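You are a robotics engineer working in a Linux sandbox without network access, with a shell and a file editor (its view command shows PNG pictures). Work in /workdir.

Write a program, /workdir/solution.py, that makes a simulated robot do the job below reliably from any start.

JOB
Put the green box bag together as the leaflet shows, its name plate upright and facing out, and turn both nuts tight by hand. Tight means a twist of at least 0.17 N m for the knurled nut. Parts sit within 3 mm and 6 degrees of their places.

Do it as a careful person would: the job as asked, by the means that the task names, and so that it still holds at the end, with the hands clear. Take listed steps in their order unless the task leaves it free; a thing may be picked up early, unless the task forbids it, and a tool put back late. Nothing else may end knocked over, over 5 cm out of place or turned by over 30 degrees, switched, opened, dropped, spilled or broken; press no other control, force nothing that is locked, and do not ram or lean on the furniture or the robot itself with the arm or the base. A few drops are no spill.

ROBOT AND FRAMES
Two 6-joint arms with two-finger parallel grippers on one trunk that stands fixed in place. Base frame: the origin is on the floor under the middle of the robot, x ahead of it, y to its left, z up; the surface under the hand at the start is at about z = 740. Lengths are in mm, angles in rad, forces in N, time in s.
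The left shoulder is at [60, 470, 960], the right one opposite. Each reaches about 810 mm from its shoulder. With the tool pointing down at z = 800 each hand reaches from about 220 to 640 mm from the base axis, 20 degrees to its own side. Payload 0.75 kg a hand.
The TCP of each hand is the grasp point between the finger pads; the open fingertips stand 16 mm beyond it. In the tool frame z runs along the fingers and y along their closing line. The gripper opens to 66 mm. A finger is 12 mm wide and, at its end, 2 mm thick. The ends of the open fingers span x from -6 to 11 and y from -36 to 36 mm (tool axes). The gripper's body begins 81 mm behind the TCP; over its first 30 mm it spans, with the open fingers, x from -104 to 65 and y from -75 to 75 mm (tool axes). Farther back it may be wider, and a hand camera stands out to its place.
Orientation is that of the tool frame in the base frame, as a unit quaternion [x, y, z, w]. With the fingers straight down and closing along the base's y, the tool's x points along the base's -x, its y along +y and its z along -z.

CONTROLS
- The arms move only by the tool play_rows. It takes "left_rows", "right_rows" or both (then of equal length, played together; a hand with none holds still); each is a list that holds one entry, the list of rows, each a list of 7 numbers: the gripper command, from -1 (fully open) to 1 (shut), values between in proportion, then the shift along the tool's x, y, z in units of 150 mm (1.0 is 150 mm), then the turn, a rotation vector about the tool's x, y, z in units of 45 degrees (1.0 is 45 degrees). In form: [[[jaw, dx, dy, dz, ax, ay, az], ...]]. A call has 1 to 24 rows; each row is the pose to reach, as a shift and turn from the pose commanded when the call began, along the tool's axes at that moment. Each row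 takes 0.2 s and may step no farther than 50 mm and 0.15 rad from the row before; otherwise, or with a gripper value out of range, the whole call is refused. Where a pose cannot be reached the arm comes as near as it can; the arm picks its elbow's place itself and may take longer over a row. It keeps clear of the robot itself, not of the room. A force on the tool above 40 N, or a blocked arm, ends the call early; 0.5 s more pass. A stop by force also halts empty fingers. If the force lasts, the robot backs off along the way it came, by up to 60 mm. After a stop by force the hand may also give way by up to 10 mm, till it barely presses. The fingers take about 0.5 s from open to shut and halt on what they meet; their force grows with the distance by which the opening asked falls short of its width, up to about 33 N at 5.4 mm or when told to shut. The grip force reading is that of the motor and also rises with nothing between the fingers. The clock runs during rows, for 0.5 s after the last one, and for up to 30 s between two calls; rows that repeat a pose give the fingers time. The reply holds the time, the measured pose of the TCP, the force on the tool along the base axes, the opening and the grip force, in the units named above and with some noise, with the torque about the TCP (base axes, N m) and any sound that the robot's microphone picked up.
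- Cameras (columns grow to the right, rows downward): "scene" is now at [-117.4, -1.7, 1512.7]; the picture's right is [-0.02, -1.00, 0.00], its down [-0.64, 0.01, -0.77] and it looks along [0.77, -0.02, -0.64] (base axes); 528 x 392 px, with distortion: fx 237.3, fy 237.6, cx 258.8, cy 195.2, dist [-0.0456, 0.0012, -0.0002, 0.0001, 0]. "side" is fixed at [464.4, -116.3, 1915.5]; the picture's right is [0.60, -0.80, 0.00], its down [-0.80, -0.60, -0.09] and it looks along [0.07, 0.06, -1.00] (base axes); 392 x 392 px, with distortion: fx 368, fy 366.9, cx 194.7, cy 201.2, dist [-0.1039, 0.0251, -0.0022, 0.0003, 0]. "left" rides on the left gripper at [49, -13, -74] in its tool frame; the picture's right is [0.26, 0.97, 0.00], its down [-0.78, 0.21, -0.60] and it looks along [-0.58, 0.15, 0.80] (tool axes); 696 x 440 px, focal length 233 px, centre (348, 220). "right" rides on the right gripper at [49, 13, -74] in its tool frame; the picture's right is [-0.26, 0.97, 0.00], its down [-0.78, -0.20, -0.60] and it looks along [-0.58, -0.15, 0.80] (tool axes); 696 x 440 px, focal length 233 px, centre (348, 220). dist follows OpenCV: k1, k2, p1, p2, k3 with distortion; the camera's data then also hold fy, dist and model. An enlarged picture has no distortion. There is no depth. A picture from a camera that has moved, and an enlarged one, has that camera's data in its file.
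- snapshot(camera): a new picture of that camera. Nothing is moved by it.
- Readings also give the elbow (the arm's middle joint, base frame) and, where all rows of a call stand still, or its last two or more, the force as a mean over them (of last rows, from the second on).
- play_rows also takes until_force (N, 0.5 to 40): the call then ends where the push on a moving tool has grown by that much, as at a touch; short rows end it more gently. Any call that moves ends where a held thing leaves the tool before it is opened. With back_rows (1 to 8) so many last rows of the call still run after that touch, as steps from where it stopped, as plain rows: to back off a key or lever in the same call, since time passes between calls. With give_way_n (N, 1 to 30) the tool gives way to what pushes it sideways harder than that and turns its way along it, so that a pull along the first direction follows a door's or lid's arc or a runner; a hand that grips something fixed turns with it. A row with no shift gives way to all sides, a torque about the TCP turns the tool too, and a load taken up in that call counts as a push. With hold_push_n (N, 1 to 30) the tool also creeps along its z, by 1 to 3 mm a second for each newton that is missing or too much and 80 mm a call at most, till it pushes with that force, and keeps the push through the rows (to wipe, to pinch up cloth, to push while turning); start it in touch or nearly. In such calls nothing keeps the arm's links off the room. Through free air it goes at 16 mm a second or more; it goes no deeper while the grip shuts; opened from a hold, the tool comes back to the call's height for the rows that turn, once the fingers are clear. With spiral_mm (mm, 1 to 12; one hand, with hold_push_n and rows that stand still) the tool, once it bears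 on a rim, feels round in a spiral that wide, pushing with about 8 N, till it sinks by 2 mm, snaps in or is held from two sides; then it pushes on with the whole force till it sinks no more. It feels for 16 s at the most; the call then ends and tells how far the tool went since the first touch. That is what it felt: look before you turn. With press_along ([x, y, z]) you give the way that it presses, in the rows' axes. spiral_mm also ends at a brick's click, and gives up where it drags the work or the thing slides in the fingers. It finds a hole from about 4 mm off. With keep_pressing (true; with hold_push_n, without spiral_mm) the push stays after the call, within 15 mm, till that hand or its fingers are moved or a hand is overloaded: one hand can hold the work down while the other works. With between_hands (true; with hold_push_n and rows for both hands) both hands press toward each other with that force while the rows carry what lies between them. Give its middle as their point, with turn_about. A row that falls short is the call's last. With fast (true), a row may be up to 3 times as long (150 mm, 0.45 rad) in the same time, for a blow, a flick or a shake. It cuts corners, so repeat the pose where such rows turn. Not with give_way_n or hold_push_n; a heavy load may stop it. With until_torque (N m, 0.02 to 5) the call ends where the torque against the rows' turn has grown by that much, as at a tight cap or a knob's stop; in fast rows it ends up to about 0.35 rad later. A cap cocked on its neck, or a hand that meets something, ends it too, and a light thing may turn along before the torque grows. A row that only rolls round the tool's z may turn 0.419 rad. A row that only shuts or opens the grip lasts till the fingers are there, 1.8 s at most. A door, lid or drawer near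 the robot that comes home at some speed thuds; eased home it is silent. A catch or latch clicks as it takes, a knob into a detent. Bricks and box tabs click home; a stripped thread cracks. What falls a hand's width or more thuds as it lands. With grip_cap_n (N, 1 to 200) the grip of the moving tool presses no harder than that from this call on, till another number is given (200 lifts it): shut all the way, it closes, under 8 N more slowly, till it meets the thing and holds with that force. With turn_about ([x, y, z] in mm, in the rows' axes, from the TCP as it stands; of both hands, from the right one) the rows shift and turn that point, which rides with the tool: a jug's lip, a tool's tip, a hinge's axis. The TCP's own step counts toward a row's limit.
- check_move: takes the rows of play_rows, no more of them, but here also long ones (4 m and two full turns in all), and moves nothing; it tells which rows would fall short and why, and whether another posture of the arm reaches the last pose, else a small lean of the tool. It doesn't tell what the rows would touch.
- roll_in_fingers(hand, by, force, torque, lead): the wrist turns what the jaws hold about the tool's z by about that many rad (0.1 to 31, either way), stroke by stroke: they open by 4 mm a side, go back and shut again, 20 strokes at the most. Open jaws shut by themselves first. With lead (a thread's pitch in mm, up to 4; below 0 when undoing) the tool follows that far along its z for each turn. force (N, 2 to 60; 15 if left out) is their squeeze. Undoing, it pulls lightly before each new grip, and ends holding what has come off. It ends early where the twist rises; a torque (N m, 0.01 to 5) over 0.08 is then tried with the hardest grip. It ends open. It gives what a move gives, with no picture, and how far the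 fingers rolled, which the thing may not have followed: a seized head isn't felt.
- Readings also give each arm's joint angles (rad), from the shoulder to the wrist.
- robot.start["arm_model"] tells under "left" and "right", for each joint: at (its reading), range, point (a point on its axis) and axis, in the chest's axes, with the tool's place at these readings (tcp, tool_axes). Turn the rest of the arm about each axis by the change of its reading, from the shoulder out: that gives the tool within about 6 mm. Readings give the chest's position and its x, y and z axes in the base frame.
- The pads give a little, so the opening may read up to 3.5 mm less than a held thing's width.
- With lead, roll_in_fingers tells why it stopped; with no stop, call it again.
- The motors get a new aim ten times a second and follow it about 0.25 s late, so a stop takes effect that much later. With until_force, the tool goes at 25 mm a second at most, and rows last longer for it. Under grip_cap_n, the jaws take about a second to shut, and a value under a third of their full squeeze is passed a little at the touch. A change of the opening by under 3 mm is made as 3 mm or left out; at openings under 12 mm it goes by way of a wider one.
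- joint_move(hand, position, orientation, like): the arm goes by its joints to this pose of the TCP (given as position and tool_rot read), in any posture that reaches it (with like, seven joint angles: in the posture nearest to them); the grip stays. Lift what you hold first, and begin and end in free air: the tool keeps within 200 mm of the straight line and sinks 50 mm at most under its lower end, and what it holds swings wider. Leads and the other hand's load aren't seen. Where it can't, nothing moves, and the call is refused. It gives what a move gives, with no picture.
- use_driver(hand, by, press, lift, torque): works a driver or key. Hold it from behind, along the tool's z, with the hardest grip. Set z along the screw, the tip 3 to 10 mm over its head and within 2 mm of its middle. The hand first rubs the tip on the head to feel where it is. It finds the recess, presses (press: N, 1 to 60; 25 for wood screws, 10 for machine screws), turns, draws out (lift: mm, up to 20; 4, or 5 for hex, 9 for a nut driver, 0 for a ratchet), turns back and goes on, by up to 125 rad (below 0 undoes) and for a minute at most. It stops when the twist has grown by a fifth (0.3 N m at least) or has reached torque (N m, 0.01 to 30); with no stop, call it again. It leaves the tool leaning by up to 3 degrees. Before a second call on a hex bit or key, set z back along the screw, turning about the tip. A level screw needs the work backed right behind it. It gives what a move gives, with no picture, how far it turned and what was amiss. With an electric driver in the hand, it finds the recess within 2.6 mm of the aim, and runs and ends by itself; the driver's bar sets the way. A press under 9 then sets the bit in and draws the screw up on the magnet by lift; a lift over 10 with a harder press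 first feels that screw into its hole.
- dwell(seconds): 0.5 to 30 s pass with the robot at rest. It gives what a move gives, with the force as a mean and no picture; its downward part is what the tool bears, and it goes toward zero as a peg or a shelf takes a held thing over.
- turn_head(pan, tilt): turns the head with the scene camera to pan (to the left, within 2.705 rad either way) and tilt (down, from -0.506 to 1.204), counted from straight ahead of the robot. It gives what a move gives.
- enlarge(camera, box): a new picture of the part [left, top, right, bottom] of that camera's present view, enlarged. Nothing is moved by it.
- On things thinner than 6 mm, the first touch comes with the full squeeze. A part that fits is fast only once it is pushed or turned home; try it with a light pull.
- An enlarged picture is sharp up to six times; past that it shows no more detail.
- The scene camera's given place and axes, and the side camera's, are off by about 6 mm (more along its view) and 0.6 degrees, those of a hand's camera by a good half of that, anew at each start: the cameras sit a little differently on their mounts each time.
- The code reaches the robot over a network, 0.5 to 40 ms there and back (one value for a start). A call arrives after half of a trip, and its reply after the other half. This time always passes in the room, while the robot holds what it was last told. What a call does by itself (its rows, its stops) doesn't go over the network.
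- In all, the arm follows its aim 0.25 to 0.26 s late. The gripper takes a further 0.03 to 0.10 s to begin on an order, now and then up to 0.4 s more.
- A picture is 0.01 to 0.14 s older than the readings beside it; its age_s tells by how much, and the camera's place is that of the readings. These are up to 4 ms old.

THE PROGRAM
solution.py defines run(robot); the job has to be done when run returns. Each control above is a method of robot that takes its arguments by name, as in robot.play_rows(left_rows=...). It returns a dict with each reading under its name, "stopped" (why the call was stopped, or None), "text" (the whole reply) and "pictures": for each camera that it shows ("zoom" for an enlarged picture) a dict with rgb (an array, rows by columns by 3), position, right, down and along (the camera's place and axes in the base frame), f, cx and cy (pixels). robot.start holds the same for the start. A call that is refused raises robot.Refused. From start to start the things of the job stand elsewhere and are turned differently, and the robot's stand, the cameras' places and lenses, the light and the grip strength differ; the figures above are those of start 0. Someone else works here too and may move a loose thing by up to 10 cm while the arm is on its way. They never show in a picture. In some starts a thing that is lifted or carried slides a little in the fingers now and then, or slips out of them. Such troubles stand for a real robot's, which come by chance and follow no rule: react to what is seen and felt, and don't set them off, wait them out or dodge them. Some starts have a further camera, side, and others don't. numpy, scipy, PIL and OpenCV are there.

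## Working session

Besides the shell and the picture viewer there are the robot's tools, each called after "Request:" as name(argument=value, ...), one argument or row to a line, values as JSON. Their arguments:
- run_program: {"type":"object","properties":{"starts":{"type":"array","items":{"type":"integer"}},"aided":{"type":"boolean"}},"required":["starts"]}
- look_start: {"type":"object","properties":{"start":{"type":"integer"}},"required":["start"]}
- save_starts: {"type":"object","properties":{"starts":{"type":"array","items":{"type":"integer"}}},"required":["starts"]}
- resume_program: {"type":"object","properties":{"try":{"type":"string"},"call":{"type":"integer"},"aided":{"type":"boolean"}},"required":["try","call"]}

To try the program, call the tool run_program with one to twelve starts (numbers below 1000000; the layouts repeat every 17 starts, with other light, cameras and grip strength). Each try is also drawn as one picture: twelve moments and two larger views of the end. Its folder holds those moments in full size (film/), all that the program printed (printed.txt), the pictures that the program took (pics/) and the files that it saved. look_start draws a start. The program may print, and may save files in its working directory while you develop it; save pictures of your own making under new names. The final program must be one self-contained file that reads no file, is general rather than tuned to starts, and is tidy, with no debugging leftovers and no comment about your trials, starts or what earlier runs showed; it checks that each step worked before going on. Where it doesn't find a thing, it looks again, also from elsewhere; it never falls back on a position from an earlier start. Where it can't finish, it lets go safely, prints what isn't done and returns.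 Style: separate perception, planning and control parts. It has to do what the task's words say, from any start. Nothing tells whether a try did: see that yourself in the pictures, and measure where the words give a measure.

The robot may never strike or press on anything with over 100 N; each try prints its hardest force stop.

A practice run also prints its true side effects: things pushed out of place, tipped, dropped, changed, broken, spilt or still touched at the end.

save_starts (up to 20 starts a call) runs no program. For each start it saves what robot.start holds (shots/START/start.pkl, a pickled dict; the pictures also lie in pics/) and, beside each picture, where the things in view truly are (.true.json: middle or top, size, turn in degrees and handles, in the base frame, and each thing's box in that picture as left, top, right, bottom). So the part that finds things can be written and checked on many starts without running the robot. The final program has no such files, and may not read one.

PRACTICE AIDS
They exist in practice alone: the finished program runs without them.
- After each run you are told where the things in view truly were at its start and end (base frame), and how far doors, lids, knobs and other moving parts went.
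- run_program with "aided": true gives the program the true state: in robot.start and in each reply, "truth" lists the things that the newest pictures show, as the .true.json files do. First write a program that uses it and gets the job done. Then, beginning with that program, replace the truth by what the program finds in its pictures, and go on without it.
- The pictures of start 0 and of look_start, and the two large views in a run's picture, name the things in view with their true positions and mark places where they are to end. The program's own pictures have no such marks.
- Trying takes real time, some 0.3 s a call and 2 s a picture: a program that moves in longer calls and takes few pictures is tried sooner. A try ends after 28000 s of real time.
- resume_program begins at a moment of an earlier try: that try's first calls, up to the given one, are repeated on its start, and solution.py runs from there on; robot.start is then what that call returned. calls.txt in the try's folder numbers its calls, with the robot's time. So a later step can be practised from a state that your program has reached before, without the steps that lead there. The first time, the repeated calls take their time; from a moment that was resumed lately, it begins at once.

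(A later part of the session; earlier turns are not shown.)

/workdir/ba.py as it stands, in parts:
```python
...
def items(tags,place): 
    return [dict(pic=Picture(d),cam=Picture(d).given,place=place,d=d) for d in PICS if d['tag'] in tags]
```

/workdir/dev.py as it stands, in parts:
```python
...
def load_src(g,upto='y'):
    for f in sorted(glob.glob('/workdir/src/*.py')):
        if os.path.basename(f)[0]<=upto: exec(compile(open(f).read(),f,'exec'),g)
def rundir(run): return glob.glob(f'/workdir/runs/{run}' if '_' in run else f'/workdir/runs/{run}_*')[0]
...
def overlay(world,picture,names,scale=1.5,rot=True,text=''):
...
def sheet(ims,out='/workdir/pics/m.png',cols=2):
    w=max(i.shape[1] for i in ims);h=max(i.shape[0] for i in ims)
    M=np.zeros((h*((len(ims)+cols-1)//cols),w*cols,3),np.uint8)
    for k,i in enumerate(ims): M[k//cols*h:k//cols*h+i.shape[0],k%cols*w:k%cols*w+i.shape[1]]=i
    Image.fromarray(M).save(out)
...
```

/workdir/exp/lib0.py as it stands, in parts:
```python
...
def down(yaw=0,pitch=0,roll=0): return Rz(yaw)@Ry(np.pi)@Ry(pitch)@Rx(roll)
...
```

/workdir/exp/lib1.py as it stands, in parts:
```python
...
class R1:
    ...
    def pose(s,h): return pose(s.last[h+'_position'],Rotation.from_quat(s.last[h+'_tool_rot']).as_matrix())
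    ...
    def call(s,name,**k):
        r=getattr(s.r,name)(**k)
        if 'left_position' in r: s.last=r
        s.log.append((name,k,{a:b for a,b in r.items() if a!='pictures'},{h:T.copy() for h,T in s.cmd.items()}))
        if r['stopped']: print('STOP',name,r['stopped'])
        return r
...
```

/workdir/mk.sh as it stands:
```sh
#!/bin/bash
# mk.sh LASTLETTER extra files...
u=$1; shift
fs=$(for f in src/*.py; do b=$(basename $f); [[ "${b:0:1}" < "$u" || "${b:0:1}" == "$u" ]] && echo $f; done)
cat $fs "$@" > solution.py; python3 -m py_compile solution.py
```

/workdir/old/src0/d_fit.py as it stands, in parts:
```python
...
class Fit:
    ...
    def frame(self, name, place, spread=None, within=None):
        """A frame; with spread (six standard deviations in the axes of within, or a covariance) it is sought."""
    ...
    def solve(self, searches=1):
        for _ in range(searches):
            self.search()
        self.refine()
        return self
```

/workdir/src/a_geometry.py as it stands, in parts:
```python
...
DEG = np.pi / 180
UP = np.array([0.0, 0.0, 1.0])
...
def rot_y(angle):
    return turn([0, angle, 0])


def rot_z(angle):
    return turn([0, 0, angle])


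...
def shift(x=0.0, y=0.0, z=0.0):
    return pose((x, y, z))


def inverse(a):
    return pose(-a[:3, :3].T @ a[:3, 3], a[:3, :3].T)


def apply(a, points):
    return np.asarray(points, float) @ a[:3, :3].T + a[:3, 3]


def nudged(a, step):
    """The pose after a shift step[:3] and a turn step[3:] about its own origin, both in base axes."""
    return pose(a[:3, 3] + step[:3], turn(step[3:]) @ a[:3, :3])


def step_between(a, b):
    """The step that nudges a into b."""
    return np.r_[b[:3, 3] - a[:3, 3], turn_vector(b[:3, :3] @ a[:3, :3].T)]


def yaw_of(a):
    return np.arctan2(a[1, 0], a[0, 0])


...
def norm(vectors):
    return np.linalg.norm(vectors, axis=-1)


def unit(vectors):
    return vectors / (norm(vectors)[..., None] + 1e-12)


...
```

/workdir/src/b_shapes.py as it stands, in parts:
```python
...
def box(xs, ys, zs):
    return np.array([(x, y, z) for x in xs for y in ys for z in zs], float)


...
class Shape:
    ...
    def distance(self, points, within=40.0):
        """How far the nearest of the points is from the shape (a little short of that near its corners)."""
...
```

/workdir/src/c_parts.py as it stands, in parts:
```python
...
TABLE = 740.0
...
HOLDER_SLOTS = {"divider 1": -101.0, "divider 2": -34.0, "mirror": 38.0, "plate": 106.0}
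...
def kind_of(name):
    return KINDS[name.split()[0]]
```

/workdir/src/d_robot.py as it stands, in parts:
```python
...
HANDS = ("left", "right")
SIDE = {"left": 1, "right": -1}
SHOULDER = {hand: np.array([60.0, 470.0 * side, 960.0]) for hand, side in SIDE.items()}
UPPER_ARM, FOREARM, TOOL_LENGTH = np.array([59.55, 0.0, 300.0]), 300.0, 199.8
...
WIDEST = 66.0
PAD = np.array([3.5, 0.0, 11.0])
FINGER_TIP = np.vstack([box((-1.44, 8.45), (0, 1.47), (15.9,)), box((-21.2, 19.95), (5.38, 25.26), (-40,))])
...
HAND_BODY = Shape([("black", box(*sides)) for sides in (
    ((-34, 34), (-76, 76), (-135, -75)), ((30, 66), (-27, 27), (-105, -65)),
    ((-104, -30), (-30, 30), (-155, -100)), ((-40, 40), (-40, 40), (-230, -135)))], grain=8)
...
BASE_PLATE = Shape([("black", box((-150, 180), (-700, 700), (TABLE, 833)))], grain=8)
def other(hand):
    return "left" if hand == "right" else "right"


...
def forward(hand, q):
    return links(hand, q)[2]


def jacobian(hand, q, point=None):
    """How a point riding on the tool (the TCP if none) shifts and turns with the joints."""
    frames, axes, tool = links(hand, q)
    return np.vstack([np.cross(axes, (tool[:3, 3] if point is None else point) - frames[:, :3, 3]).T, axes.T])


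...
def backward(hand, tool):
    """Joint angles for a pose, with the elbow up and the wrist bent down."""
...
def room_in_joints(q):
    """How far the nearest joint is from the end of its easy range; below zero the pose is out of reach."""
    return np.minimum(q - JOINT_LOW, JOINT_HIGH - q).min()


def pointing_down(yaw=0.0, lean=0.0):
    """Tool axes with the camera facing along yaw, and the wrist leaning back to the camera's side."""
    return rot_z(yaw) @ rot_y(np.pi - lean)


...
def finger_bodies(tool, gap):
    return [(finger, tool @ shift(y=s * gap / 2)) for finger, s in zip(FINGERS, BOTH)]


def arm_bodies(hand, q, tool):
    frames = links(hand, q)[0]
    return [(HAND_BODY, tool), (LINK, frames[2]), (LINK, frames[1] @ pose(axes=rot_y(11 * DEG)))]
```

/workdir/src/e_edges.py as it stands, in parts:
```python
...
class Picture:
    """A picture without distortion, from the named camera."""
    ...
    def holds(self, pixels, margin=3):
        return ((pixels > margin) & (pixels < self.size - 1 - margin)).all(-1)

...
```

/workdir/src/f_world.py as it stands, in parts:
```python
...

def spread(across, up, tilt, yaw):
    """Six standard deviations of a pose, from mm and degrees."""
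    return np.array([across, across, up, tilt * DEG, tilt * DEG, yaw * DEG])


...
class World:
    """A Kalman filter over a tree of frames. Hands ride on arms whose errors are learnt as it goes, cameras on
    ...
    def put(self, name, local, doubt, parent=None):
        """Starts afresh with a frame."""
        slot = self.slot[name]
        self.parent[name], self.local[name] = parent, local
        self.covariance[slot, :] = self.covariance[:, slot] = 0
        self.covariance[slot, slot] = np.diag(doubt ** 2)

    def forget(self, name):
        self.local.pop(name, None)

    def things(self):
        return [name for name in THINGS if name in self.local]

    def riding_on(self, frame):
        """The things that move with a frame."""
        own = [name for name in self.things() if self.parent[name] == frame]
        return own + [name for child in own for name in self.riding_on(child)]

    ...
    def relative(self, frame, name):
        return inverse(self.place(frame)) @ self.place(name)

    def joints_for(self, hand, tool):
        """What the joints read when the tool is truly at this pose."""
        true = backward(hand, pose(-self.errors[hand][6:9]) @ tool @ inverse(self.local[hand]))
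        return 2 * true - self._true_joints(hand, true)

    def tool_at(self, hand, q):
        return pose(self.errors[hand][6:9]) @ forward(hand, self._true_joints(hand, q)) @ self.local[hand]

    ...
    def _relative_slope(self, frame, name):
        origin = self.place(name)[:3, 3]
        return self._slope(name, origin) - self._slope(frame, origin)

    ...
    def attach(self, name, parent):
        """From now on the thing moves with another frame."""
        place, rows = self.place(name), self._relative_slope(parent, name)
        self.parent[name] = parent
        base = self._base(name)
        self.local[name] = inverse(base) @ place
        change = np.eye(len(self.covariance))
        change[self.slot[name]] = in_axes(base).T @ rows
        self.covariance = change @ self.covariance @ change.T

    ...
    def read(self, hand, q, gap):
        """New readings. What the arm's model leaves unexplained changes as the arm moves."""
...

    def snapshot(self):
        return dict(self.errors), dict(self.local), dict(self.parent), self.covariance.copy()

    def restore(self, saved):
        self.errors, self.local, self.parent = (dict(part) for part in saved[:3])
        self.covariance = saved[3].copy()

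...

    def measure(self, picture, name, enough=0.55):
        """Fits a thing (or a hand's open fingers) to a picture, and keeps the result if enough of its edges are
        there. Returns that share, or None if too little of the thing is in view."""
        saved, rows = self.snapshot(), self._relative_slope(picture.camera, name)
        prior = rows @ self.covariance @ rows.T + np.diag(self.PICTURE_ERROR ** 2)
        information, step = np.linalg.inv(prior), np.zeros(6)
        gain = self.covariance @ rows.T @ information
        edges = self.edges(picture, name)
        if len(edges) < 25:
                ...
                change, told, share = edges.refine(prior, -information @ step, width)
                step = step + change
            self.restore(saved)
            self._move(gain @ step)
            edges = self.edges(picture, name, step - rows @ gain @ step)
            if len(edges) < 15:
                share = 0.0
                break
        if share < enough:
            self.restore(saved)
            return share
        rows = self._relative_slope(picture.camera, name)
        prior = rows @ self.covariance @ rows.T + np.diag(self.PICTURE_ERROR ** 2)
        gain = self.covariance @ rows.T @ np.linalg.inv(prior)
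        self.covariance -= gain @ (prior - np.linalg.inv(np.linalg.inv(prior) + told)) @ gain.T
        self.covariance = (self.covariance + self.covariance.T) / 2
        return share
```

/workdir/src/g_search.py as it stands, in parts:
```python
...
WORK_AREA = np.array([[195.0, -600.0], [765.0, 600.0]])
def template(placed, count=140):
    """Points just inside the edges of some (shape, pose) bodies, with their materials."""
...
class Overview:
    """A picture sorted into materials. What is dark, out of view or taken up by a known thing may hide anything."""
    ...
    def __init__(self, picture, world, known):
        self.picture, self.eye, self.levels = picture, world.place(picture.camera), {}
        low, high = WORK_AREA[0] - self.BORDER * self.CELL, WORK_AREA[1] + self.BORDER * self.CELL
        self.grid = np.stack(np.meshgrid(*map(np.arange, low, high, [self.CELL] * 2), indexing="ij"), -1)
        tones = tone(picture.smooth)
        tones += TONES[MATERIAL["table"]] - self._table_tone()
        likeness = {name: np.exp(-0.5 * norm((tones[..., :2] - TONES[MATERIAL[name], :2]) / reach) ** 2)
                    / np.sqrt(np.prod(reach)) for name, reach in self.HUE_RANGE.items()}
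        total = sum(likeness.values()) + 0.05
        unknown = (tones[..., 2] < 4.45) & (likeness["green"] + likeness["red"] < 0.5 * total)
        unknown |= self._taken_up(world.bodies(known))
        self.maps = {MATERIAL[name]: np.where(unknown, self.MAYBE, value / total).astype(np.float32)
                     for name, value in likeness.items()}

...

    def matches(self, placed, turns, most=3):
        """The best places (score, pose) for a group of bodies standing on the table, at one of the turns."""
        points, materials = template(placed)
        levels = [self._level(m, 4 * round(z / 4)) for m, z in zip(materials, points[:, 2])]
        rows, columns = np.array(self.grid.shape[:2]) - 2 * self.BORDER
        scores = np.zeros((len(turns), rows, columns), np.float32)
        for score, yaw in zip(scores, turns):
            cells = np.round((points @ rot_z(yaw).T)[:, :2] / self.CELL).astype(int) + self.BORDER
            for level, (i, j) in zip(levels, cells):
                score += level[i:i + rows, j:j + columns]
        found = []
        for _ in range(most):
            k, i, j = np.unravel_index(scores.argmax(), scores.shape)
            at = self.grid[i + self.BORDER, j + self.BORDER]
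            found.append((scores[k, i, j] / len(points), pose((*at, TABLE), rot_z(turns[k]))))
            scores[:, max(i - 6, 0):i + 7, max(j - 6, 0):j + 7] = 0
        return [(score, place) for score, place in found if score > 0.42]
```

View /workdir/pics/m.png

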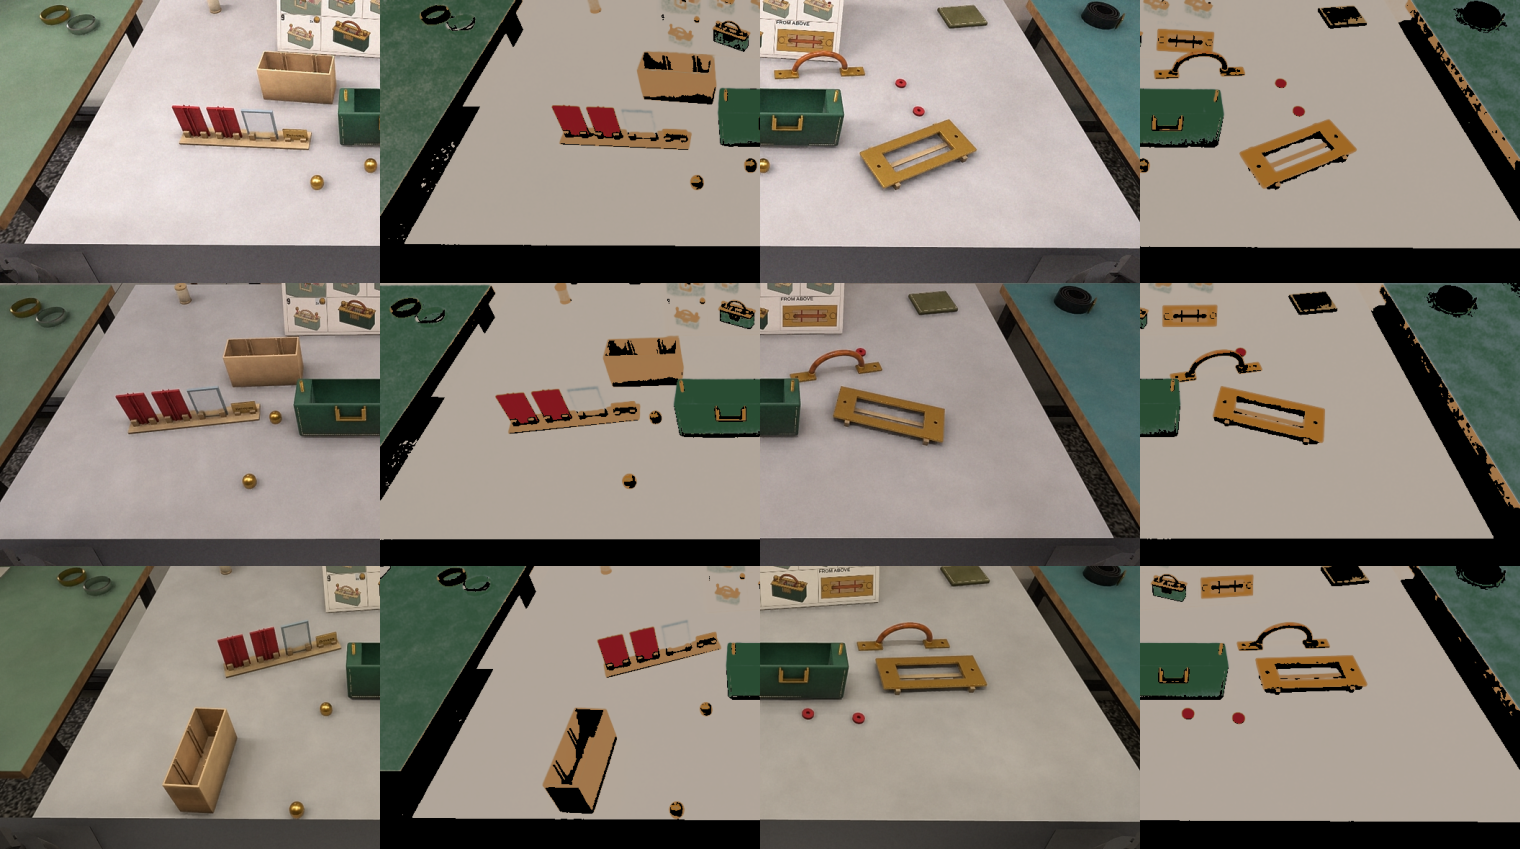

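```bash
cd /workdir && python3 - <<'E'
s=open('src/g_search.py').read()
s=s.replace('''        unknown = (tones[..., 2] < 4.45) & (likeness["green"] + likeness["red"] < 0.5 * total)
''','''        unknown = (tones[..., 2] < 4.5) & (norm(tones[..., :2] - 0.06) < 0.2)
''')
s=s.replace('''    def matches(self, placed''','''    def score(self, name, place):
        """How much of a thing shows at this place; less than MAYBE means that it isn't there."""
        points, materials = template([(kind_of(name).shape, place)])
        pixels = self.picture.pixels(self.eye, points)
        return np.mean([self.maps[m][int(v + 0.5), int(u + 0.5)] if inside else self.MAYBE
                        for m, (u, v), inside in zip(materials, pixels, self.picture.holds(pixels, 0))])

    def matches(self, placed''')
open('src/g_search.py','w').write(s)
E
cat > src/h_eyes.py <<'E'


# =============================================================================
# Perception: taking pictures and keeping the world up to date
# =============================================================================

# What stands on the two stands at first, and where.
STOCK = {"holder": {name: shift(x, 0, 6) for name, x in HOLDER_SLOTS.items()}, "rest": {"rim": shift(z=14)}}


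class Eyes:
    def __init__(self, link, world, pictures):
        self.link, self.world = link, world
        self.whole = {camera: Picture(camera, pictures[camera]) for camera in ("scene", *HANDS)}

    def picture(self, camera, points=None, margin=8.0):
        """A new picture, enlarged as far as the points and a margin (mm) round them allow."""
        whole = self.whole[camera]
        eye = self.world.place(whole.camera)
        low, size = np.zeros(2), whole.size
        if points is not None:
            depth = apply(inverse(eye), points)[:, 2]
            pixels = whole.pixels(eye, points)
            seen = (depth > 20) & whole.holds(pixels, -60)
            if seen.any():
                border = (margin * whole.f / depth[seen])[:, None]
                corners = np.clip([(pixels[seen] - border).min(0), (pixels[seen] + border).max(0)], 0, whole.size)
                size = whole.size * np.clip(((corners[1] - corners[0]) / whole.size).max(), 1 / 6, 1)
                low = np.clip(corners.mean(0) - size / 2, 0, whole.size - size)
        if size[0] > 0.9 * whole.size[0]:
            return Picture(camera, self.link.call("snapshot", camera=camera)["pictures"][camera])
        reply = self.link.call("enlarge", camera=camera, box=np.r_[low, low + size].tolist())
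        return Picture(camera, reply["pictures"]["zoom"])

    def outline(self, names):
        return np.vstack([apply(place, shape.cloud) for shape, place in self.world.bodies(names)])

    def look(self, camera, names, points=None, also=()):
        """Measures the things, and in passing some more, in one picture; returns those that were seen."""
        doubt = max(np.sqrt(np.trace(self.world.doubt(camera + " camera", name)[:3, :3])) for name in names)
        picture = self.picture(camera, self.outline(names) if points is None else points, 6 + 3 * doubt)
        known = [name for name in (*names, *also) if name in self.world.local]
        return {name for name in known if (self.world.measure(picture, name) or 0) >= ENOUGH_EDGES}

    def overview(self, camera, known):
        area = box(*WORK_AREA.T, (TABLE,)) if camera == "scene" else None
        return Overview(self.picture(camera, area, 0), self.world, known)

    def _guesses(self, overview, name):
        """Poses that the colours suggest for a thing, best first."""
        kind = kind_of(name)
        turns = [0.0] if kind.is_round else np.arange(0, 360 / len(kind.alike), 6) * DEG
        stock = [(kind_of(part).shape, offset) for part, offset in STOCK.get(name, {}).items()
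                 if part not in self.world.local]
        rests = kind.rests + [shift(z=offsets[name][2, 3]) for offsets in STOCK.values() if name in offsets]
        guesses = [(score - 0.03 * (k > 0), place @ rest) for k, rest in enumerate(rests)
                   for score, place in overview.matches([(kind.shape, rest)] + stock, turns if k == 0 else FULL_CIRCLE)]
        return [place for _, place in sorted(guesses, key=lambda guess: -guess[0])[:4]]

    def _confirm(self, camera, name, place):
        """Takes a closer picture of a guess, and keeps it if the edges bear it out."""
        world, stock = self.world, [part for part in STOCK.get(name, {}) if part not in self.world.local]
        saved = world.snapshot()
        world.put(name, place, spread(4, 0.1, 0.1, 0.1 if kind_of(name).is_round else 3.5))
        for part in stock:
            world.put(part, STOCK[name][part], spread(1.0, 0.2, 0.7, 0.7), name)
        seen = self.look(camera, sorted([name, *stock], key=lambda n: n in STOCK))
        if not seen:
            world.restore(saved)
        for part in stock if seen else ():
            world.attach(part, None)
        return bool(seen)

    def find(self, names, camera="scene"):
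        """Searches the table for things; returns those that are still missing."""
        for name in names:
            self.world.forget(name)
        picture = self.overview(camera, ()).picture
        for name in names:
            if name not in self.world.local:
                overview = Overview(picture, self.world, self.world.things())
                any(self._confirm(camera, name, place) for place in self._guesses(overview, name))
        return [name for name in names if name not in self.world.local]

    def moved(self, names):
        """Those of the things that the scene camera shows to be gone from their places."""
        overview = self.overview("scene", ())
        return [name for name in names if overview.score(name, self.world.place(name)) < 0.22]


FULL_CIRCLE = np.arange(0, 360, 8) * DEG
E
python3 - <<'E'
s=open('/workdir/src/f_world.py').read()
s=s.replace("def measure(self, picture, name, enough=0.55):","def measure(self, picture, name):").replace("if share < enough:","if share < ENOUGH_EDGES:")
s=s.replace('''def spread(across''','''ENOUGH_EDGES = 0.55


def spread(across''')
s=s.replace('''        place, rows = self.place(name), self._relative_slope(parent, name)''','''        place, rows = self.place(name), self._relative_slope(parent, name)''')
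open('/workdir/src/f_world.py','w').write(s)
E
cat > src/i_planning.py <<'E'


# =============================================================================
# Planning: grips, routes and free places
# =============================================================================

BACK_OF_TABLE = np.array([(780, y, z) for y in range(-350, 351, 10) for z in range(740, 1001, 20)], float)


class Grip:
    """A way to hold a part: the tool's pose in the part's frame."""

    def __init__(self, pinch, lean, flipped):
        corner_drop = 5 * (abs(np.cos(lean)) + abs(np.sin(lean)) - 1)
        self.tool = (pinch.frame @ shift(z=-corner_drop) @ pose(axes=rot_y(lean) @ rot_z(np.pi * flipped))
                     @ pose(-PAD))
        self.pinch, self.width, self.opening = pinch, pinch.width, min(pinch.width + 20, WIDEST)


def grips_on(name, place):
    """The grips that come from above, each with what speaks against it."""
    found = []
    for pinch in kind_of(name).pinches:
        for lean in np.arange(-135, 136, 5) * DEG:
            slant = np.arccos(np.clip(-(place[:3, :3] @ pinch.frame[:3, :3] @ rot_y(lean))[2, 2], -1, 1))
            if slant < 51 * DEG:
                cost = pinch.cost + (max(abs(lean), slant) / (20 * DEG)) ** 2
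                found += [(cost, Grip(pinch, lean, flipped)) for flipped in (0, 1)]
    return sorted(found, key=lambda pair: pair[0])


class Surroundings:
    """What one arm must keep clear of, as points."""

    def __init__(self, world, hand, leave_out=(), more=()):
        self.world, self.hand = world, hand
        self.held = [(kind_of(name).shape, world.relative(hand, name)) for name in world.riding_on(hand)]
        bodies = world.bodies([name for name in world.things()
                               if name not in leave_out and name not in world.riding_on(hand)])
        self.fellow = other(hand)
        tool = world.place(self.fellow)
        bodies += arm_bodies(self.fellow, world.joints[self.fellow], tool) + finger_bodies(tool, WIDEST)
        self.things = np.vstack([apply(place, shape.cloud) for shape, place in [*bodies, *more]] + [BACK_OF_TABLE])

    def _distance(self, bodies, points, within):
        for shape, place in bodies:
            middle, radius = apply(place, (shape.low + shape.high) / 2), norm(shape.high - shape.low) / 2
            near = points[(np.abs(points - middle) < radius + within).all(1)]
            within = shape.distance(apply(inverse(place), near), within)
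        return within

    def finger_room(self, tool, gap):
        return self._distance(finger_bodies(tool, gap), self.things, 30.0)

    def body_room(self, tool, q):
        """Room round the hand's body and the forearm; the robot's base plate asks for more than things do."""
        bodies = arm_bodies(self.hand, q, tool)[:2]
        corners = apply(tool, HAND_BODY.points)
        over_plate = np.maximum(corners[:, 0] - BASE_PLATE.high[0], corners[:, 2] - BASE_PLATE.high[2]).min()
        return min(self._distance(bodies, self.things, 40.0), corners[:, 2].min() - TABLE, over_plate - 5)

    def load_room(self, tool):
        return self._distance([(shape, tool @ local) for shape, local in self.held], self.things, 40.0)

    def cost(self, tool, gap, finger_room=2.0):
        """What speaks against having the tool here; infinite if it can't be."""
        q = self.world.joints_for(self.hand, tool)
        in_joints = room_in_joints(q)
        if in_joints < 0 or apply(tool, FINGER_TIP)[:, 2].min() < TABLE - 1.5:
            return np.inf
        fingers = self.finger_room(tool, gap)
        body = self.body_room(tool, q) if fingers >= finger_room else 0
        if body < 7:
            return np.inf
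        return 6 * max(0.25 - in_joints, 0) + max(25 - body, 0) / 8 + max(6 - fingers, 0) / 8 + 0.05 * abs(q[5])

    def reaches(self, tool):
        return room_in_joints(self.world.joints_for(self.hand, tool)) >= 0

    def _raised(self, tool, by):
        """Joint angles for the tool raised, and drawn in or out as far as its reach asks."""
        inward = unit((SHOULDER[self.hand] - tool[:3, 3] + TOOL_LENGTH * tool[:3, 2]) * [1, 1, 0])
        choices = (self.world.joints_for(self.hand, pose(by * UP + way * inward) @ tool)
                   for way in (0, *range(8, 160, 8), *range(-15, -150, -15)))
        return next((q for q in choices if room_in_joints(q) >= 0), None)

    def _tightness(self, path, gap):
        """By how much (mm) a path comes closer to things than it should; near its ends it may be as close as they."""
        joints = np.vstack([np.linspace(a, b, int(np.abs(b - a).max() / 0.05) + 2) for a, b in zip(path, path[1:])])
        tools = [self.world.tool_at(self.hand, q) for q in joints]
        room = np.array([min(self.finger_room(tool, gap), self.body_room(tool, q), self.load_room(tool),
                             self._over_plate(tool)) for tool, q in zip(tools, joints)])
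        wanted = np.full(len(room), 24.0)
        for end in (0, -1):
            way = np.array([norm((tool[:3, 3] - tools[end][:3, 3])[:2]) for tool in tools])
            wanted = np.minimum(wanted, min(room[end], 24) - 4 + 0.5 * way)
        return (wanted - room).max()

    def _over_plate(self, tool):
        points = np.vstack([apply(tool @ local, box(*zip(shape.low, shape.high))) for shape, local in self.held]
                           + [tool[None, :3, 3] + 16 * tool[:3, 2]])
        return np.maximum(points[:, 0] - BASE_PLATE.high[0], points[:, 2] - BASE_PLATE.high[2]).min()

    def route(self, goal, gap):
        """Joint angles that lead to a pose: straight up, over everything, and straight down."""
        start = self.world.place(self.hand)
        best = np.inf, None
        for level in max(start[2, 3], goal[2, 3]) + np.arange(0, 260, 30):
            legs = [[self._raised(tool, by) for by in np.linspace(0, level - tool[2, 3], 6)[1:]] for tool in (start, goal)]
            path = [self.world.joints[self.hand], *legs[0], *legs[1][::-1], self.world.joints_for(self.hand, goal)]
            path = [q for q in path if q is not None]
            best = min(best, (self._tightness(path, gap), path), key=lambda pair: pair[0])
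            if best[0] <= 0:
                break
        return best[1]
E
cat > src/k_control.py <<'E'


# =============================================================================
# Control: the arms
# =============================================================================

class Setback(Exception):
    """A move or a step didn't work out."""


class Link:
    """Calls the robot, and hands each reply's readings to the world."""

    def __init__(self, robot, world):
        self.robot, self.world, self.last = robot, world, robot.start
        self._read(robot.start)

    def _read(self, reply):
        self.last = reply
        for hand in HANDS:
            q = np.delete(reply[hand + "_joint angles"], 2)
            slope = jacobian(hand, q)[:3]
            miss = reply[hand + "_position"] - forward(hand, q)[:3, 3]
            q = q + slope.T @ np.linalg.solve(slope @ slope.T + 150 ** 2 * np.eye(3), miss)
            self.world.read(hand, q, reply[hand + "_finger_gap"])

    def call(self, control, **arguments):
        try:
            reply = getattr(self.robot, control)(**arguments)
        except self.robot.Refused as refusal:
            raise Setback(f"{control} was refused: {refusal}") from refusal
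        if "left_joint angles" in reply:
            self._read(reply)
        return reply


class Arm:
    """The joints stop short of their command by their friction. That is made up for, and a pose is met best when
    every joint comes in from the same side each time."""

    FRICTION = np.array([2.3, 14, 4.5, 2.7, 2, 3.4]) / 1000
    RUN_UP = np.array([14, 10, 8, 18, 10, 18]) / 1000
    EASE_IN = (0.3, 0.55, 0.75, 0.88, 0.96, 1.0)

    def __init__(self, link, world, hand):
        self.link, self.world, self.hand = link, world, hand
        self.command, self.opening = world.joints[hand], WIDEST
        self.sag, self.side = np.array([0, 18, 7, 0, 2, 0]) / 1000, np.ones(6)

    @property
    def tool(self):
        return self.world.place(self.hand)

    @property
    def gap(self):
        return self.world.gap[self.hand]

    def _rows(self, commands):
        start = inverse(forward(self.hand, self.command))
        steps = [step_between(np.eye(4), start @ forward(self.hand, q)) for q in commands]
        jaw = 1 - 2 * self.opening / WIDEST
        return {self.hand + "_rows": [[[jaw, *(s[:3] / 150).tolist(), *(s[3:] / (45 * DEG)).tolist()] for s in steps]]}

    def _play(self, commands):
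        for first in range(0, len(commands), 24):
            part = commands[first:first + 24]
            reply = self.link.call("play_rows", **self._rows(part))
            self.command = part[-1]
            if reply["stopped"] or np.abs(self.world.joints[self.hand] - self.command).max() > 0.15:
                self.command = self.world.joints[self.hand] - self.sag
                raise Setback(f"the {self.hand} arm was stopped: {reply['stopped']}")

    def _commands(self, joints):
        """Commands that bring the joints to these angles one after another, in spite of sag and friction."""
        commands, before = [], self.command + self.sag - self.FRICTION * self.side
        for q in joints:
            turning = (q - before) * self.side < -0.002
            self.side = np.where(turning, -self.side, self.side)
            before = np.where((q - before) * self.side > 0, q, before)
            commands.append(q - self.sag + self.FRICTION * self.side)
        return commands

    def _learn(self, rate):
        self.sag = self.sag + rate * (self.world.joints[self.hand] - self.command + self.FRICTION * self.side - self.sag)

    def _paced(self, path, pace):
        """Rows along a path of joint angles, starting and ending gently."""
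        fine = np.vstack([np.linspace(a, b, int(np.abs(b - a).max() / 0.04) + 2) for a, b in zip(path, path[1:])])
        tools = [forward(self.hand, q) for q in fine]
        steps = np.array([step_between(a, b) for a, b in zip(tools, tools[1:])])
        time = np.r_[0, np.cumsum(np.maximum(norm(steps[:, :3]), 290 * norm(steps[:, 3:])) / pace + 1e-9)]
        count = int(np.ceil(time[-1])) + 2
        rates = np.minimum(np.minimum(np.arange(1, count + 1), np.arange(count, 0, -1)), 3)
        rates = rates if 3 * time[-1] <= 1.05 * rates.sum() else np.insert(rates, count // 2, 3)
        at = np.cumsum(rates) / rates.sum() * time[-1]
        return list(np.array([np.interp(at, time, joint) for joint in fine.T]).T)

    def follow(self, path, pace=30.0, free=True):
        self._play(self._commands(self._paced(path, pace)))
        if free:
            self._learn(0.6)

    def line(self, goal, pace=8.0, free=False):
        """Goes straight to a pose."""
        start = self.world.tool_at(self.hand, self.command + self.sag - self.FRICTION * self.side)
        step = step_between(start, goal)
        shares = np.linspace(0, 1, int(max(norm(step[:3]), 200 * norm(step[3:])) / 15) + 2)
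        self.follow([self.world.joints_for(self.hand, nudged(start, step * s)) for s in shares], pace, free)

    def travel(self, goal):
        self.follow(Surroundings(self.world, self.hand).route(goal, max(self.gap, self.opening)))

    def jump(self, q):
        """Goes by its joints through free air; this also tells the robot the command outright."""
        tool = forward(self.hand, q)
        self.link.call("joint_move", hand=self.hand, position=tool[:3, 3].tolist(),
                       orientation=Rotation.from_matrix(tool[:3, :3]).as_quat().tolist(), like=np.insert(q, 2, 0).tolist())
        self.command = q

    def miss(self, goal, points, along):
        """How far points that ride on the tool are from where they should be: across a direction, and along it."""
        off = apply(self.tool, points) - apply(goal, points)
        return norm(off - np.outer(off @ along, along)).max(), np.abs(off @ along).max()

    def settle(self, goal, points, along, tolerance, tries=10):
        """Comes in along a direction, again and again, until the points (tool frame) are where the goal has them."""
        q = self.world.joints_for(self.hand, goal)
        back = self.world.joints_for(self.hand, pose(-12 * along) @ goal)
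        side = np.where(q - back < -0.003, -1.0, 1.0)
        run_up = back - side * self.RUN_UP
        for k in range(tries):
            self._play(self._commands([(q + back) / 2, back, run_up]
                                      + [run_up + (q - run_up) * share for share in self.EASE_IN]))
            across, short = self.miss(goal, points, along)
            if across < tolerance * (1 + 0.1 * k) and short < 1.5:
                return True
            self._learn(0.9 if across > 1.5 or short > 2 else 0.45)
        return False

    def open_to(self, opening):
        self.opening = min(opening, WIDEST)
        self._play([self.command] * 3)

    def allowed(self, path):
        """Whether the robot itself sees nothing against these joint angles."""
        return "short" not in self.link.call("check_move", **self._rows(path))["text"]
E
cat > exp/devhook.py <<'E'


import pickle,time,sys,os
np.set_printoptions(precision=2,suppress=True,linewidth=160)
LOG=[];MEAS=[]
class Tap:
    def __init__(s,r): s._r=r;s.start=r.start;s.Refused=r.Refused;s.n=0;LOG.append(('start',{},r.start))
    def __getattr__(s,name):
        def f(**k):
            if name!='check_move' or True: s.n+=1;Tap.N=s.n
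            r=getattr(s._r,name)(**k);LOG.append((name,k,r))
            if r.get('stopped'): print('  STOP',s.n,name,r['stopped'])
            return r
        return f
Tap.N=0
_measure=World.measure
def measure_(self,picture,name):
    before=self.snapshot();j=dict(self.joints);g=dict(self.gap);a=self.relative(picture.camera,name)
    t=time.time();share=_measure(self,picture,name);b=self.relative(picture.camera,name)
    d=step_between(np.eye(4),inverse(a)@b)*[1,1,1,57.3,57.3,57.3]
    MEAS.append(dict(call=Tap.N,name=name,share=share,before=before[:3]+(before[3].astype(np.float32),),after=self.snapshot()[:3],joints=j,gap=g))
    if share is not None: print(f'   m{len(MEAS)-1} c{Tap.N} {picture.camera[:-7]} f{picture.f:.0f} {name} {share:.2f}',d.round(1))
    return share
World.measure=measure_
_run=run
def run(robot):
    try: _run(Tap(robot))
    finally:
        for _,_,r in LOG:
            for p in (r.get('pictures') or {}).values(): p.pop('rgb',None)
        pickle.dump(dict(log=LOG,meas=MEAS),open('dev.pkl','wb'))
E
cat > exp/e7.py <<'E'
HOME = {hand: backward(hand, pose((200, 620 * side, 1050), pointing_down(0.3 * side))) for hand, side in SIDE.items()}
def run(robot):
    world=World(np.eye(4));link=Link(robot,world);arms={h:Arm(link,world,h) for h in HANDS}
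    for h in HANDS: arms[h].jump(HOME[h])
    link.call('turn_head',pan=0.0,tilt=0.8)
    pics=dict(robot.start['pictures'],scene=link.call('snapshot',camera='scene')['pictures']['scene'])
    eyes=Eyes(link,world,pics);world.put('scene camera',eyes.whole['scene'].given,spread(6,6,.6,.6))
    missing=eyes.find(["bag","holder","rest","lining","handle","nut 1","nut 2","washer 1","washer 2"]);print('missing',missing)
    for h in HANDS:
        s=SIDE[h]
        for p,yaw in(((300,230*s,1040),-35*s),((420,300*s,1020),-85*s),((330,90*s,1020),10*s)):
            arms[h].travel(pose(p,pointing_down(yaw*DEG,10*DEG)))
            pic=eyes.picture(h)
            for n in [h,'bag','lining','rim','handle','divider 1','divider 2','mirror','nut 1','nut 2','washer 1','washer 2']:
                if n in world.local: world.measure(pic,n)
            if missing: missing=eyes.find(missing,h)
        arms[h].travel(world.tool_at(h,HOME[h]))
        print(h,world.errors[h][:6]*1000,world.errors[h][6:9],arms[h].sag*1000)
    for n in world.things(): T=world.place(n);print('AT',n,T[:3,3].round(1),round(yaw_of(T)/DEG,1))
E
./mk.sh k exp/e7.py exp/devhook.py
```

```text
(no output)
```

Request:
run_program(
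  starts=[0],
)

```text
start 0: the program ran to its end; ended at 66 s after 82 calls; force stops 0; side effects: none; picture: runs/010_start0/film.png
truly, at the start (base frame, mm): bag lining middle [601.0, 64.0, 788.0], turned 71.0 degrees; divider middle [478.0, 378.0, 791.0], turned -86.0 degrees; divider middle [483.0, 311.0, 791.0], turned -86.0 degrees; mirror panel middle [489.0, 239.0, 790.0], turned -86.0 degrees; name plate middle [494.0, 171.0, 762.0], turned -86.0 degrees; bag rim middle [503.0, -300.0, 757.0], turned -75.0 degrees; bag handle middle [678.0, -349.0, 776.0], turned 79.0 degrees; leather washer middle [564.0, -83.0, 744.0], turned -166.0 degrees; leather washer middle [387.0, -253.0, 744.0], turned 99.0 degrees; knurled nut middle [414.0, 168.0, 751.0], turned 87.0 degrees; knurled nut middle [387.0, 238.0, 751.0], turned 168.0 degrees; box bag middle [466.0, -50.0, 807.0], turned -90.0 degrees; panel holder middle [486.0, 277.0, 752.0], turned -86.0 degrees; rim rest middle [503.0, -300.0, 747.0], turned -75.0 degrees
truly, at the end (base frame, mm): bag lining middle [601.0, 64.0, 788.0], turned 71.0 degrees; divider middle [478.0, 378.0, 791.0], turned -86.0 degrees; divider middle [483.0, 311.0, 791.0], turned -86.0 degrees; mirror panel middle [489.0, 239.0, 790.0], turned -86.0 degrees; name plate middle [494.0, 171.0, 762.0], turned -86.0 degrees; bag rim middle [503.0, -300.0, 757.0], turned -75.0 degrees; bag handle middle [678.0, -349.0, 776.0], turned 79.0 degrees; leather washer middle [564.0, -83.0, 744.0], turned -166.0 degrees; leather washer middle [387.0, -253.0, 744.0], turned 99.0 degrees; knurled nut middle [414.0, 168.0, 751.0], turned 87.0 degrees; knurled nut middle [387.0, 238.0, 751.0], turned 168.0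 degrees
0. 0.]
   m55 c55 left f1398 washer 1 0.12 [0. 0. 0. 0. 0. 0.]
   m56 c56 left f1398 washer 1 0.91 [ 4.  -5.9 -0.2  0.  -0.   0. ]
   m57 c57 left f1398 washer 2 0.13 [0. 0. 0. 0. 0. 0.]
   m58 c58 left f1398 washer 2 0.16 [0. 0. 0. 0. 0. 0.]
   m59 c60 left f233 left 0.96 [ 0.   0.   0.  -0.   0.1  0. ]
   m60 c60 left f233 bag 0.89 [-1.5 -5.2  1.7 -0.   0.  -0.2]
   m61 c60 left f233 rim 0.18 [0. 0. 0. 0. 0. 0.]
   m65 c62 left f801 lining 0.18 [0. 0. 0. 0. 0. 0.]
   m66 c63 left f1048 lining 0.11 [0. 0. 0. 0. 0. 0.]
   m67 c64 left f920 lining 0.16 [0. 0. 0. 0. 0. 0.]
   m68 c65 left f915 lining 0.21 [0. 0. 0. 0. 0. 0.]
left [-2.55 -6.38 11.74 -0.83  6.36 26.96] [-7.49  6.7  -0.88] [-4.17  5.42  6.72  3.27  0.85 -6.28]
   m69 c69 right f233 right 0.97 [ 2.2  1.1 -3.9  0.   0.2 -0.1]
   m70 c69 right f233 bag 0.92 [-27.4 -20.4  -9.5  -0.5   2.7  -0.1]
   m71 c69 right f233 rim 0.34 [0. 0. 0. 0. 0. 0.]
   m75 c71 right f1120 lining 0.92 [ 6.9 -2.5 -0.5 -0.3 -0.3  4.6]
   m76 c72 right f1397 washer 2 0.88 [-0.7 -1.7  2.8 -0.3  0.2 -0.2]
   m77 c74 right f233 right 0.95 [ 0. -0. -0. -0.  0. -0.]
   m78 c74 right f233 bag 0.85 [ 5.3  2.1  0.8  0.4  0.2 -0.2]
   m79 c74 right f233 lining 0.83 [ 0.4  0.8 -2.3  0.1  0.3 -0. ]
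   m80 c74 right f233 rim 0.27 [0. 0. 0. 0. 0. 0.]
   m83 c74 right f233 washer 1 0.78 [-0.5  1.3 -0.1  0.   0.   0. ]
   m84 c74 right f233 washer 2 0.90 [ 0.8 -0.4 -0.3  0.  -0.1  0. ]
   m85 c76 right f477 divider 1 0.10 [0. 0. 0. 0. 0. 0.]
   m86 c76 right f477 divider 2 0.16 [0. 0. 0. 0. 0. 0.]
   m87 c76 right f477 mirror 0.01 [0. 0. 0. 0. 0. 0.]
   m88 c76 right f477 plate 0.27 [0. 0. 0. 0. 0. 0.]
   m89 c76 right f477 holder 0.39 [0. 0. 0. 0. 0. 0.]
   m90 c77 right f572 handle 0.95 [ 4.7  1.6  4.3 -0.6  0.2  1.7]
   m91 c79 right f233 right 0.97 [ 0. -0.  0.  0.  0. -0.]
   m92 c79 right f233 bag 0.93 [-1.7  2.8 -2.6  0.3  0.3 -0.1]
   m94 c79 right f233 rim 0.24 [0. 0. 0. 0. 0. 0.]
   m95 c79 right f233 handle 0.90 [-0.   0.3 -0.8  0.1 -0.1 -0. ]
   m99 c79 right f233 washer 2 0.93 [ 0.   0.1 -0.1  0.  -0.  -0. ]
right [ -5.71   8.4   -5.77  49.09 -26.98 -18.14] [-13.16  -1.56   1.82] [ 0.5   6.3   4.78 -0.61  2.55 -1.48]
AT bag [461.3 -44.1 740. ] 90.1
AT rest [750.6  -8.2 740. ] 70.7
AT lining [594.   72.6 739.9] 70.6
AT rim [750.6  -8.2 754. ] 70.7
AT handle [ 670.9 -342.7  740. ] 79.7
AT washer 1 [556.2 -77.1 740. ] -0.0
AT washer 2 [ 379.  -247.4  740. ] 0.0
AT nut 1 [407.9 172.7 740. ] 0.0
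AT nut 2 [380.  242.9 740. ] -0.0
```

```bash
cd /workdir && cat >> dev.py <<'E'
class Run:
    """logged run: pictures by call number, measurements"""
    def __init__(s,run,g):
        s.dir=rundir(run);s.g=g;d=pickle.load(open(s.dir+'/dev.pkl','rb'));s.log=d['log'];s.meas=d['meas']
        s.calls=[k for k,(n,a,r) in enumerate(s.log) if n in('snapshot','enlarge')]
        s.files=[f for f in sorted(glob.glob(s.dir+'/pics/*.png'),key=lambda f:int(os.path.basename(f).split('_')[0])) if not os.path.basename(f).startswith('000_')]
    def data(s,call):
        call=max(c for c in s.calls if c<=call);n,a,r=s.log[call];d=dict(list(r['pictures'].values())[0])
        d['rgb']=np.array(Image.open(s.files[s.calls.index(call)]).convert('RGB'));return a['camera'],d
    def picture(s,call): return s.g['Picture'](*s.data(call))
    def world(s,m,after=False):
        M=s.meas[m];w=s.g['World'](np.eye(4));st=M['before']
        w.restore((M['after'] if after else st[:3])+(st[3].astype(float),));w.joints=dict(M['joints']);w.gap=dict(M['gap']);return w
    def show(s,m,scale=1.0,after=True,names=None):
        M=s.meas[m];return overlay(s.world(m,after),s.picture(M['call']),names or [M['name']],scale,text=f"m{m} c{M['call']} {M['name']} {M['share']}"[:34])
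E
cat > v.py <<'E'
# v.py RUN cols scale m12 c34 ...   (m: measurement overlay after; b: before; c: plain picture at call)
from dev import *
load_src(globals(),'i');R=Run(sys.argv[1],globals());sc=float(sys.argv[3]);ims=[]
for a in sys.argv[4:]:
    n=int(a[1:])
    if a[0]=='c': ims.append(overlay(R.world(0),R.picture(n),[],sc,text=a))
    elif a[0]=='a':
        c=R.meas[n]['call'];ms=[k for k,M in enumerate(R.meas) if M['call']==c];ims.append(R.show(ms[-1],sc,True,[R.meas[k]['name'] for k in ms]))
    else: ims.append(R.show(n,sc,a[0]=='m'))
sheet(ims,cols=int(sys.argv[2]))
E
head -42 runs/010_start0/printed.txt | cut -c1-70; python3 v.py 010 3 .9 c5 m0 a3 a8 a18 m24
```

```text
   m0 c6 scene f1222 bag 0.13 [0. 0. 0. 0. 0. 0.]
   m1 c7 scene f1164 bag 0.22 [0. 0. 0. 0. 0. 0.]
   m2 c8 scene f1318 bag 0.91 [ 0.5 -5.2 -0.5  0.3  0.2  0.8]
   m3 c9 scene f1417 rim 0.13 [0. 0. 0. 0. 0. 0.]
   m4 c9 scene f1417 rest 0.24 [0. 0. 0. 0. 0. 0.]
   m5 c10 scene f1416 rim 0.16 [0. 0. 0. 0. 0. 0.]
   m6 c10 scene f1416 rest 0.26 [0. 0. 0. 0. 0. 0.]
   m7 c11 scene f1419 rim 0.09 [0. 0. 0. 0. 0. 0.]
   m8 c11 scene f1419 rest 0.12 [0. 0. 0. 0. 0. 0.]
   m9 c12 scene f1419 lining 0.29 [0. 0. 0. 0. 0. 0.]
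   m10 c13 scene f1419 lining 0.15 [0. 0. 0. 0. 0. 0.]
   m11 c14 scene f1419 lining 0.13 [0. 0. 0. 0. 0. 0.]
   m12 c15 scene f1419 lining 0.25 [0. 0. 0. 0. 0. 0.]
   m13 c16 scene f1407 nut 1 0.40 [0. 0. 0. 0. 0. 0.]
   m14 c17 scene f1385 nut 1 0.32 [0. 0. 0. 0. 0. 0.]
   m15 c18 scene f1391 nut 1 0.23 [0. 0. 0. 0. 0. 0.]
   m16 c19 scene f1407 nut 2 0.40 [0. 0. 0. 0. 0. 0.]
   m17 c20 scene f1385 nut 2 0.29 [0. 0. 0. 0. 0. 0.]
   m18 c21 scene f1391 nut 2 0.38 [0. 0. 0. 0. 0. 0.]
   m19 c22 scene f1381 washer 1 0.48 [0. 0. 0. 0. 0. 0.]
   m20 c23 scene f1391 washer 1 0.32 [0. 0. 0. 0. 0. 0.]
   m21 c24 scene f1382 washer 1 0.31 [0. 0. 0. 0. 0. 0.]
   m22 c25 scene f1381 washer 2 0.46 [0. 0. 0. 0. 0. 0.]
   m23 c26 scene f1391 washer 2 0.32 [0. 0. 0. 0. 0. 0.]
   m24 c27 scene f1382 washer 2 0.26 [0. 0. 0. 0. 0. 0.]
missing ['holder', 'rest', 'lining', 'handle', 'nut 1', 'nut 2', 'wash
   m25 c29 left f233 left 0.91 [ 1.   0.6 -2.1 -0.1  0.2 -0.1]
   m26 c29 left f233 bag 0.87 [-17.5  -3.5   3.6  -0.2   0.3  -2. ]
   m27 c31 left f1397 rim 0.09 [0. 0. 0. 0. 0. 0.]
   m28 c31 left f1397 rest 0.13 [0. 0. 0. 0. 0. 0.]
   m29 c32 left f1398 rim 0.16 [0. 0. 0. 0. 0. 0.]
   m30 c32 left f1398 rest 0.56 [ 0.7 -5.2  3.2 -0.5  0.5 15.6]
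   m31 c33 left f1386 lining 0.39 [0. 0. 0. 0. 0. 0.]
   m32 c34 left f1096 lining 0.18 [0. 0. 0. 0. 0. 0.]
   m33 c35 left f1302 lining 0.20 [0. 0. 0. 0. 0. 0.]
   m34 c36 left f1397 lining 0.30 [0. 0. 0. 0. 0. 0.]
   m35 c37 left f1397 nut 1 0.26 [0. 0. 0. 0. 0. 0.]
   m36 c38 left f1398 nut 1 0.88 [-0.5 -3.   3.9  0.   0.4  0. ]
   m37 c39 left f1397 nut 2 0.26 [0. 0. 0. 0. 0. 0.]
   m38 c40 left f1398 nut 2 0.84 [ 2.  -2.4  0.1  0.  -0.  -0. ]
   m39 c41 left f1398 washer 1 0.20 [0. 0. 0. 0. 0. 0.]
   m40 c42 left f1397 washer 1 0.23 [0. 0. 0. 0. 0. 0.]
```

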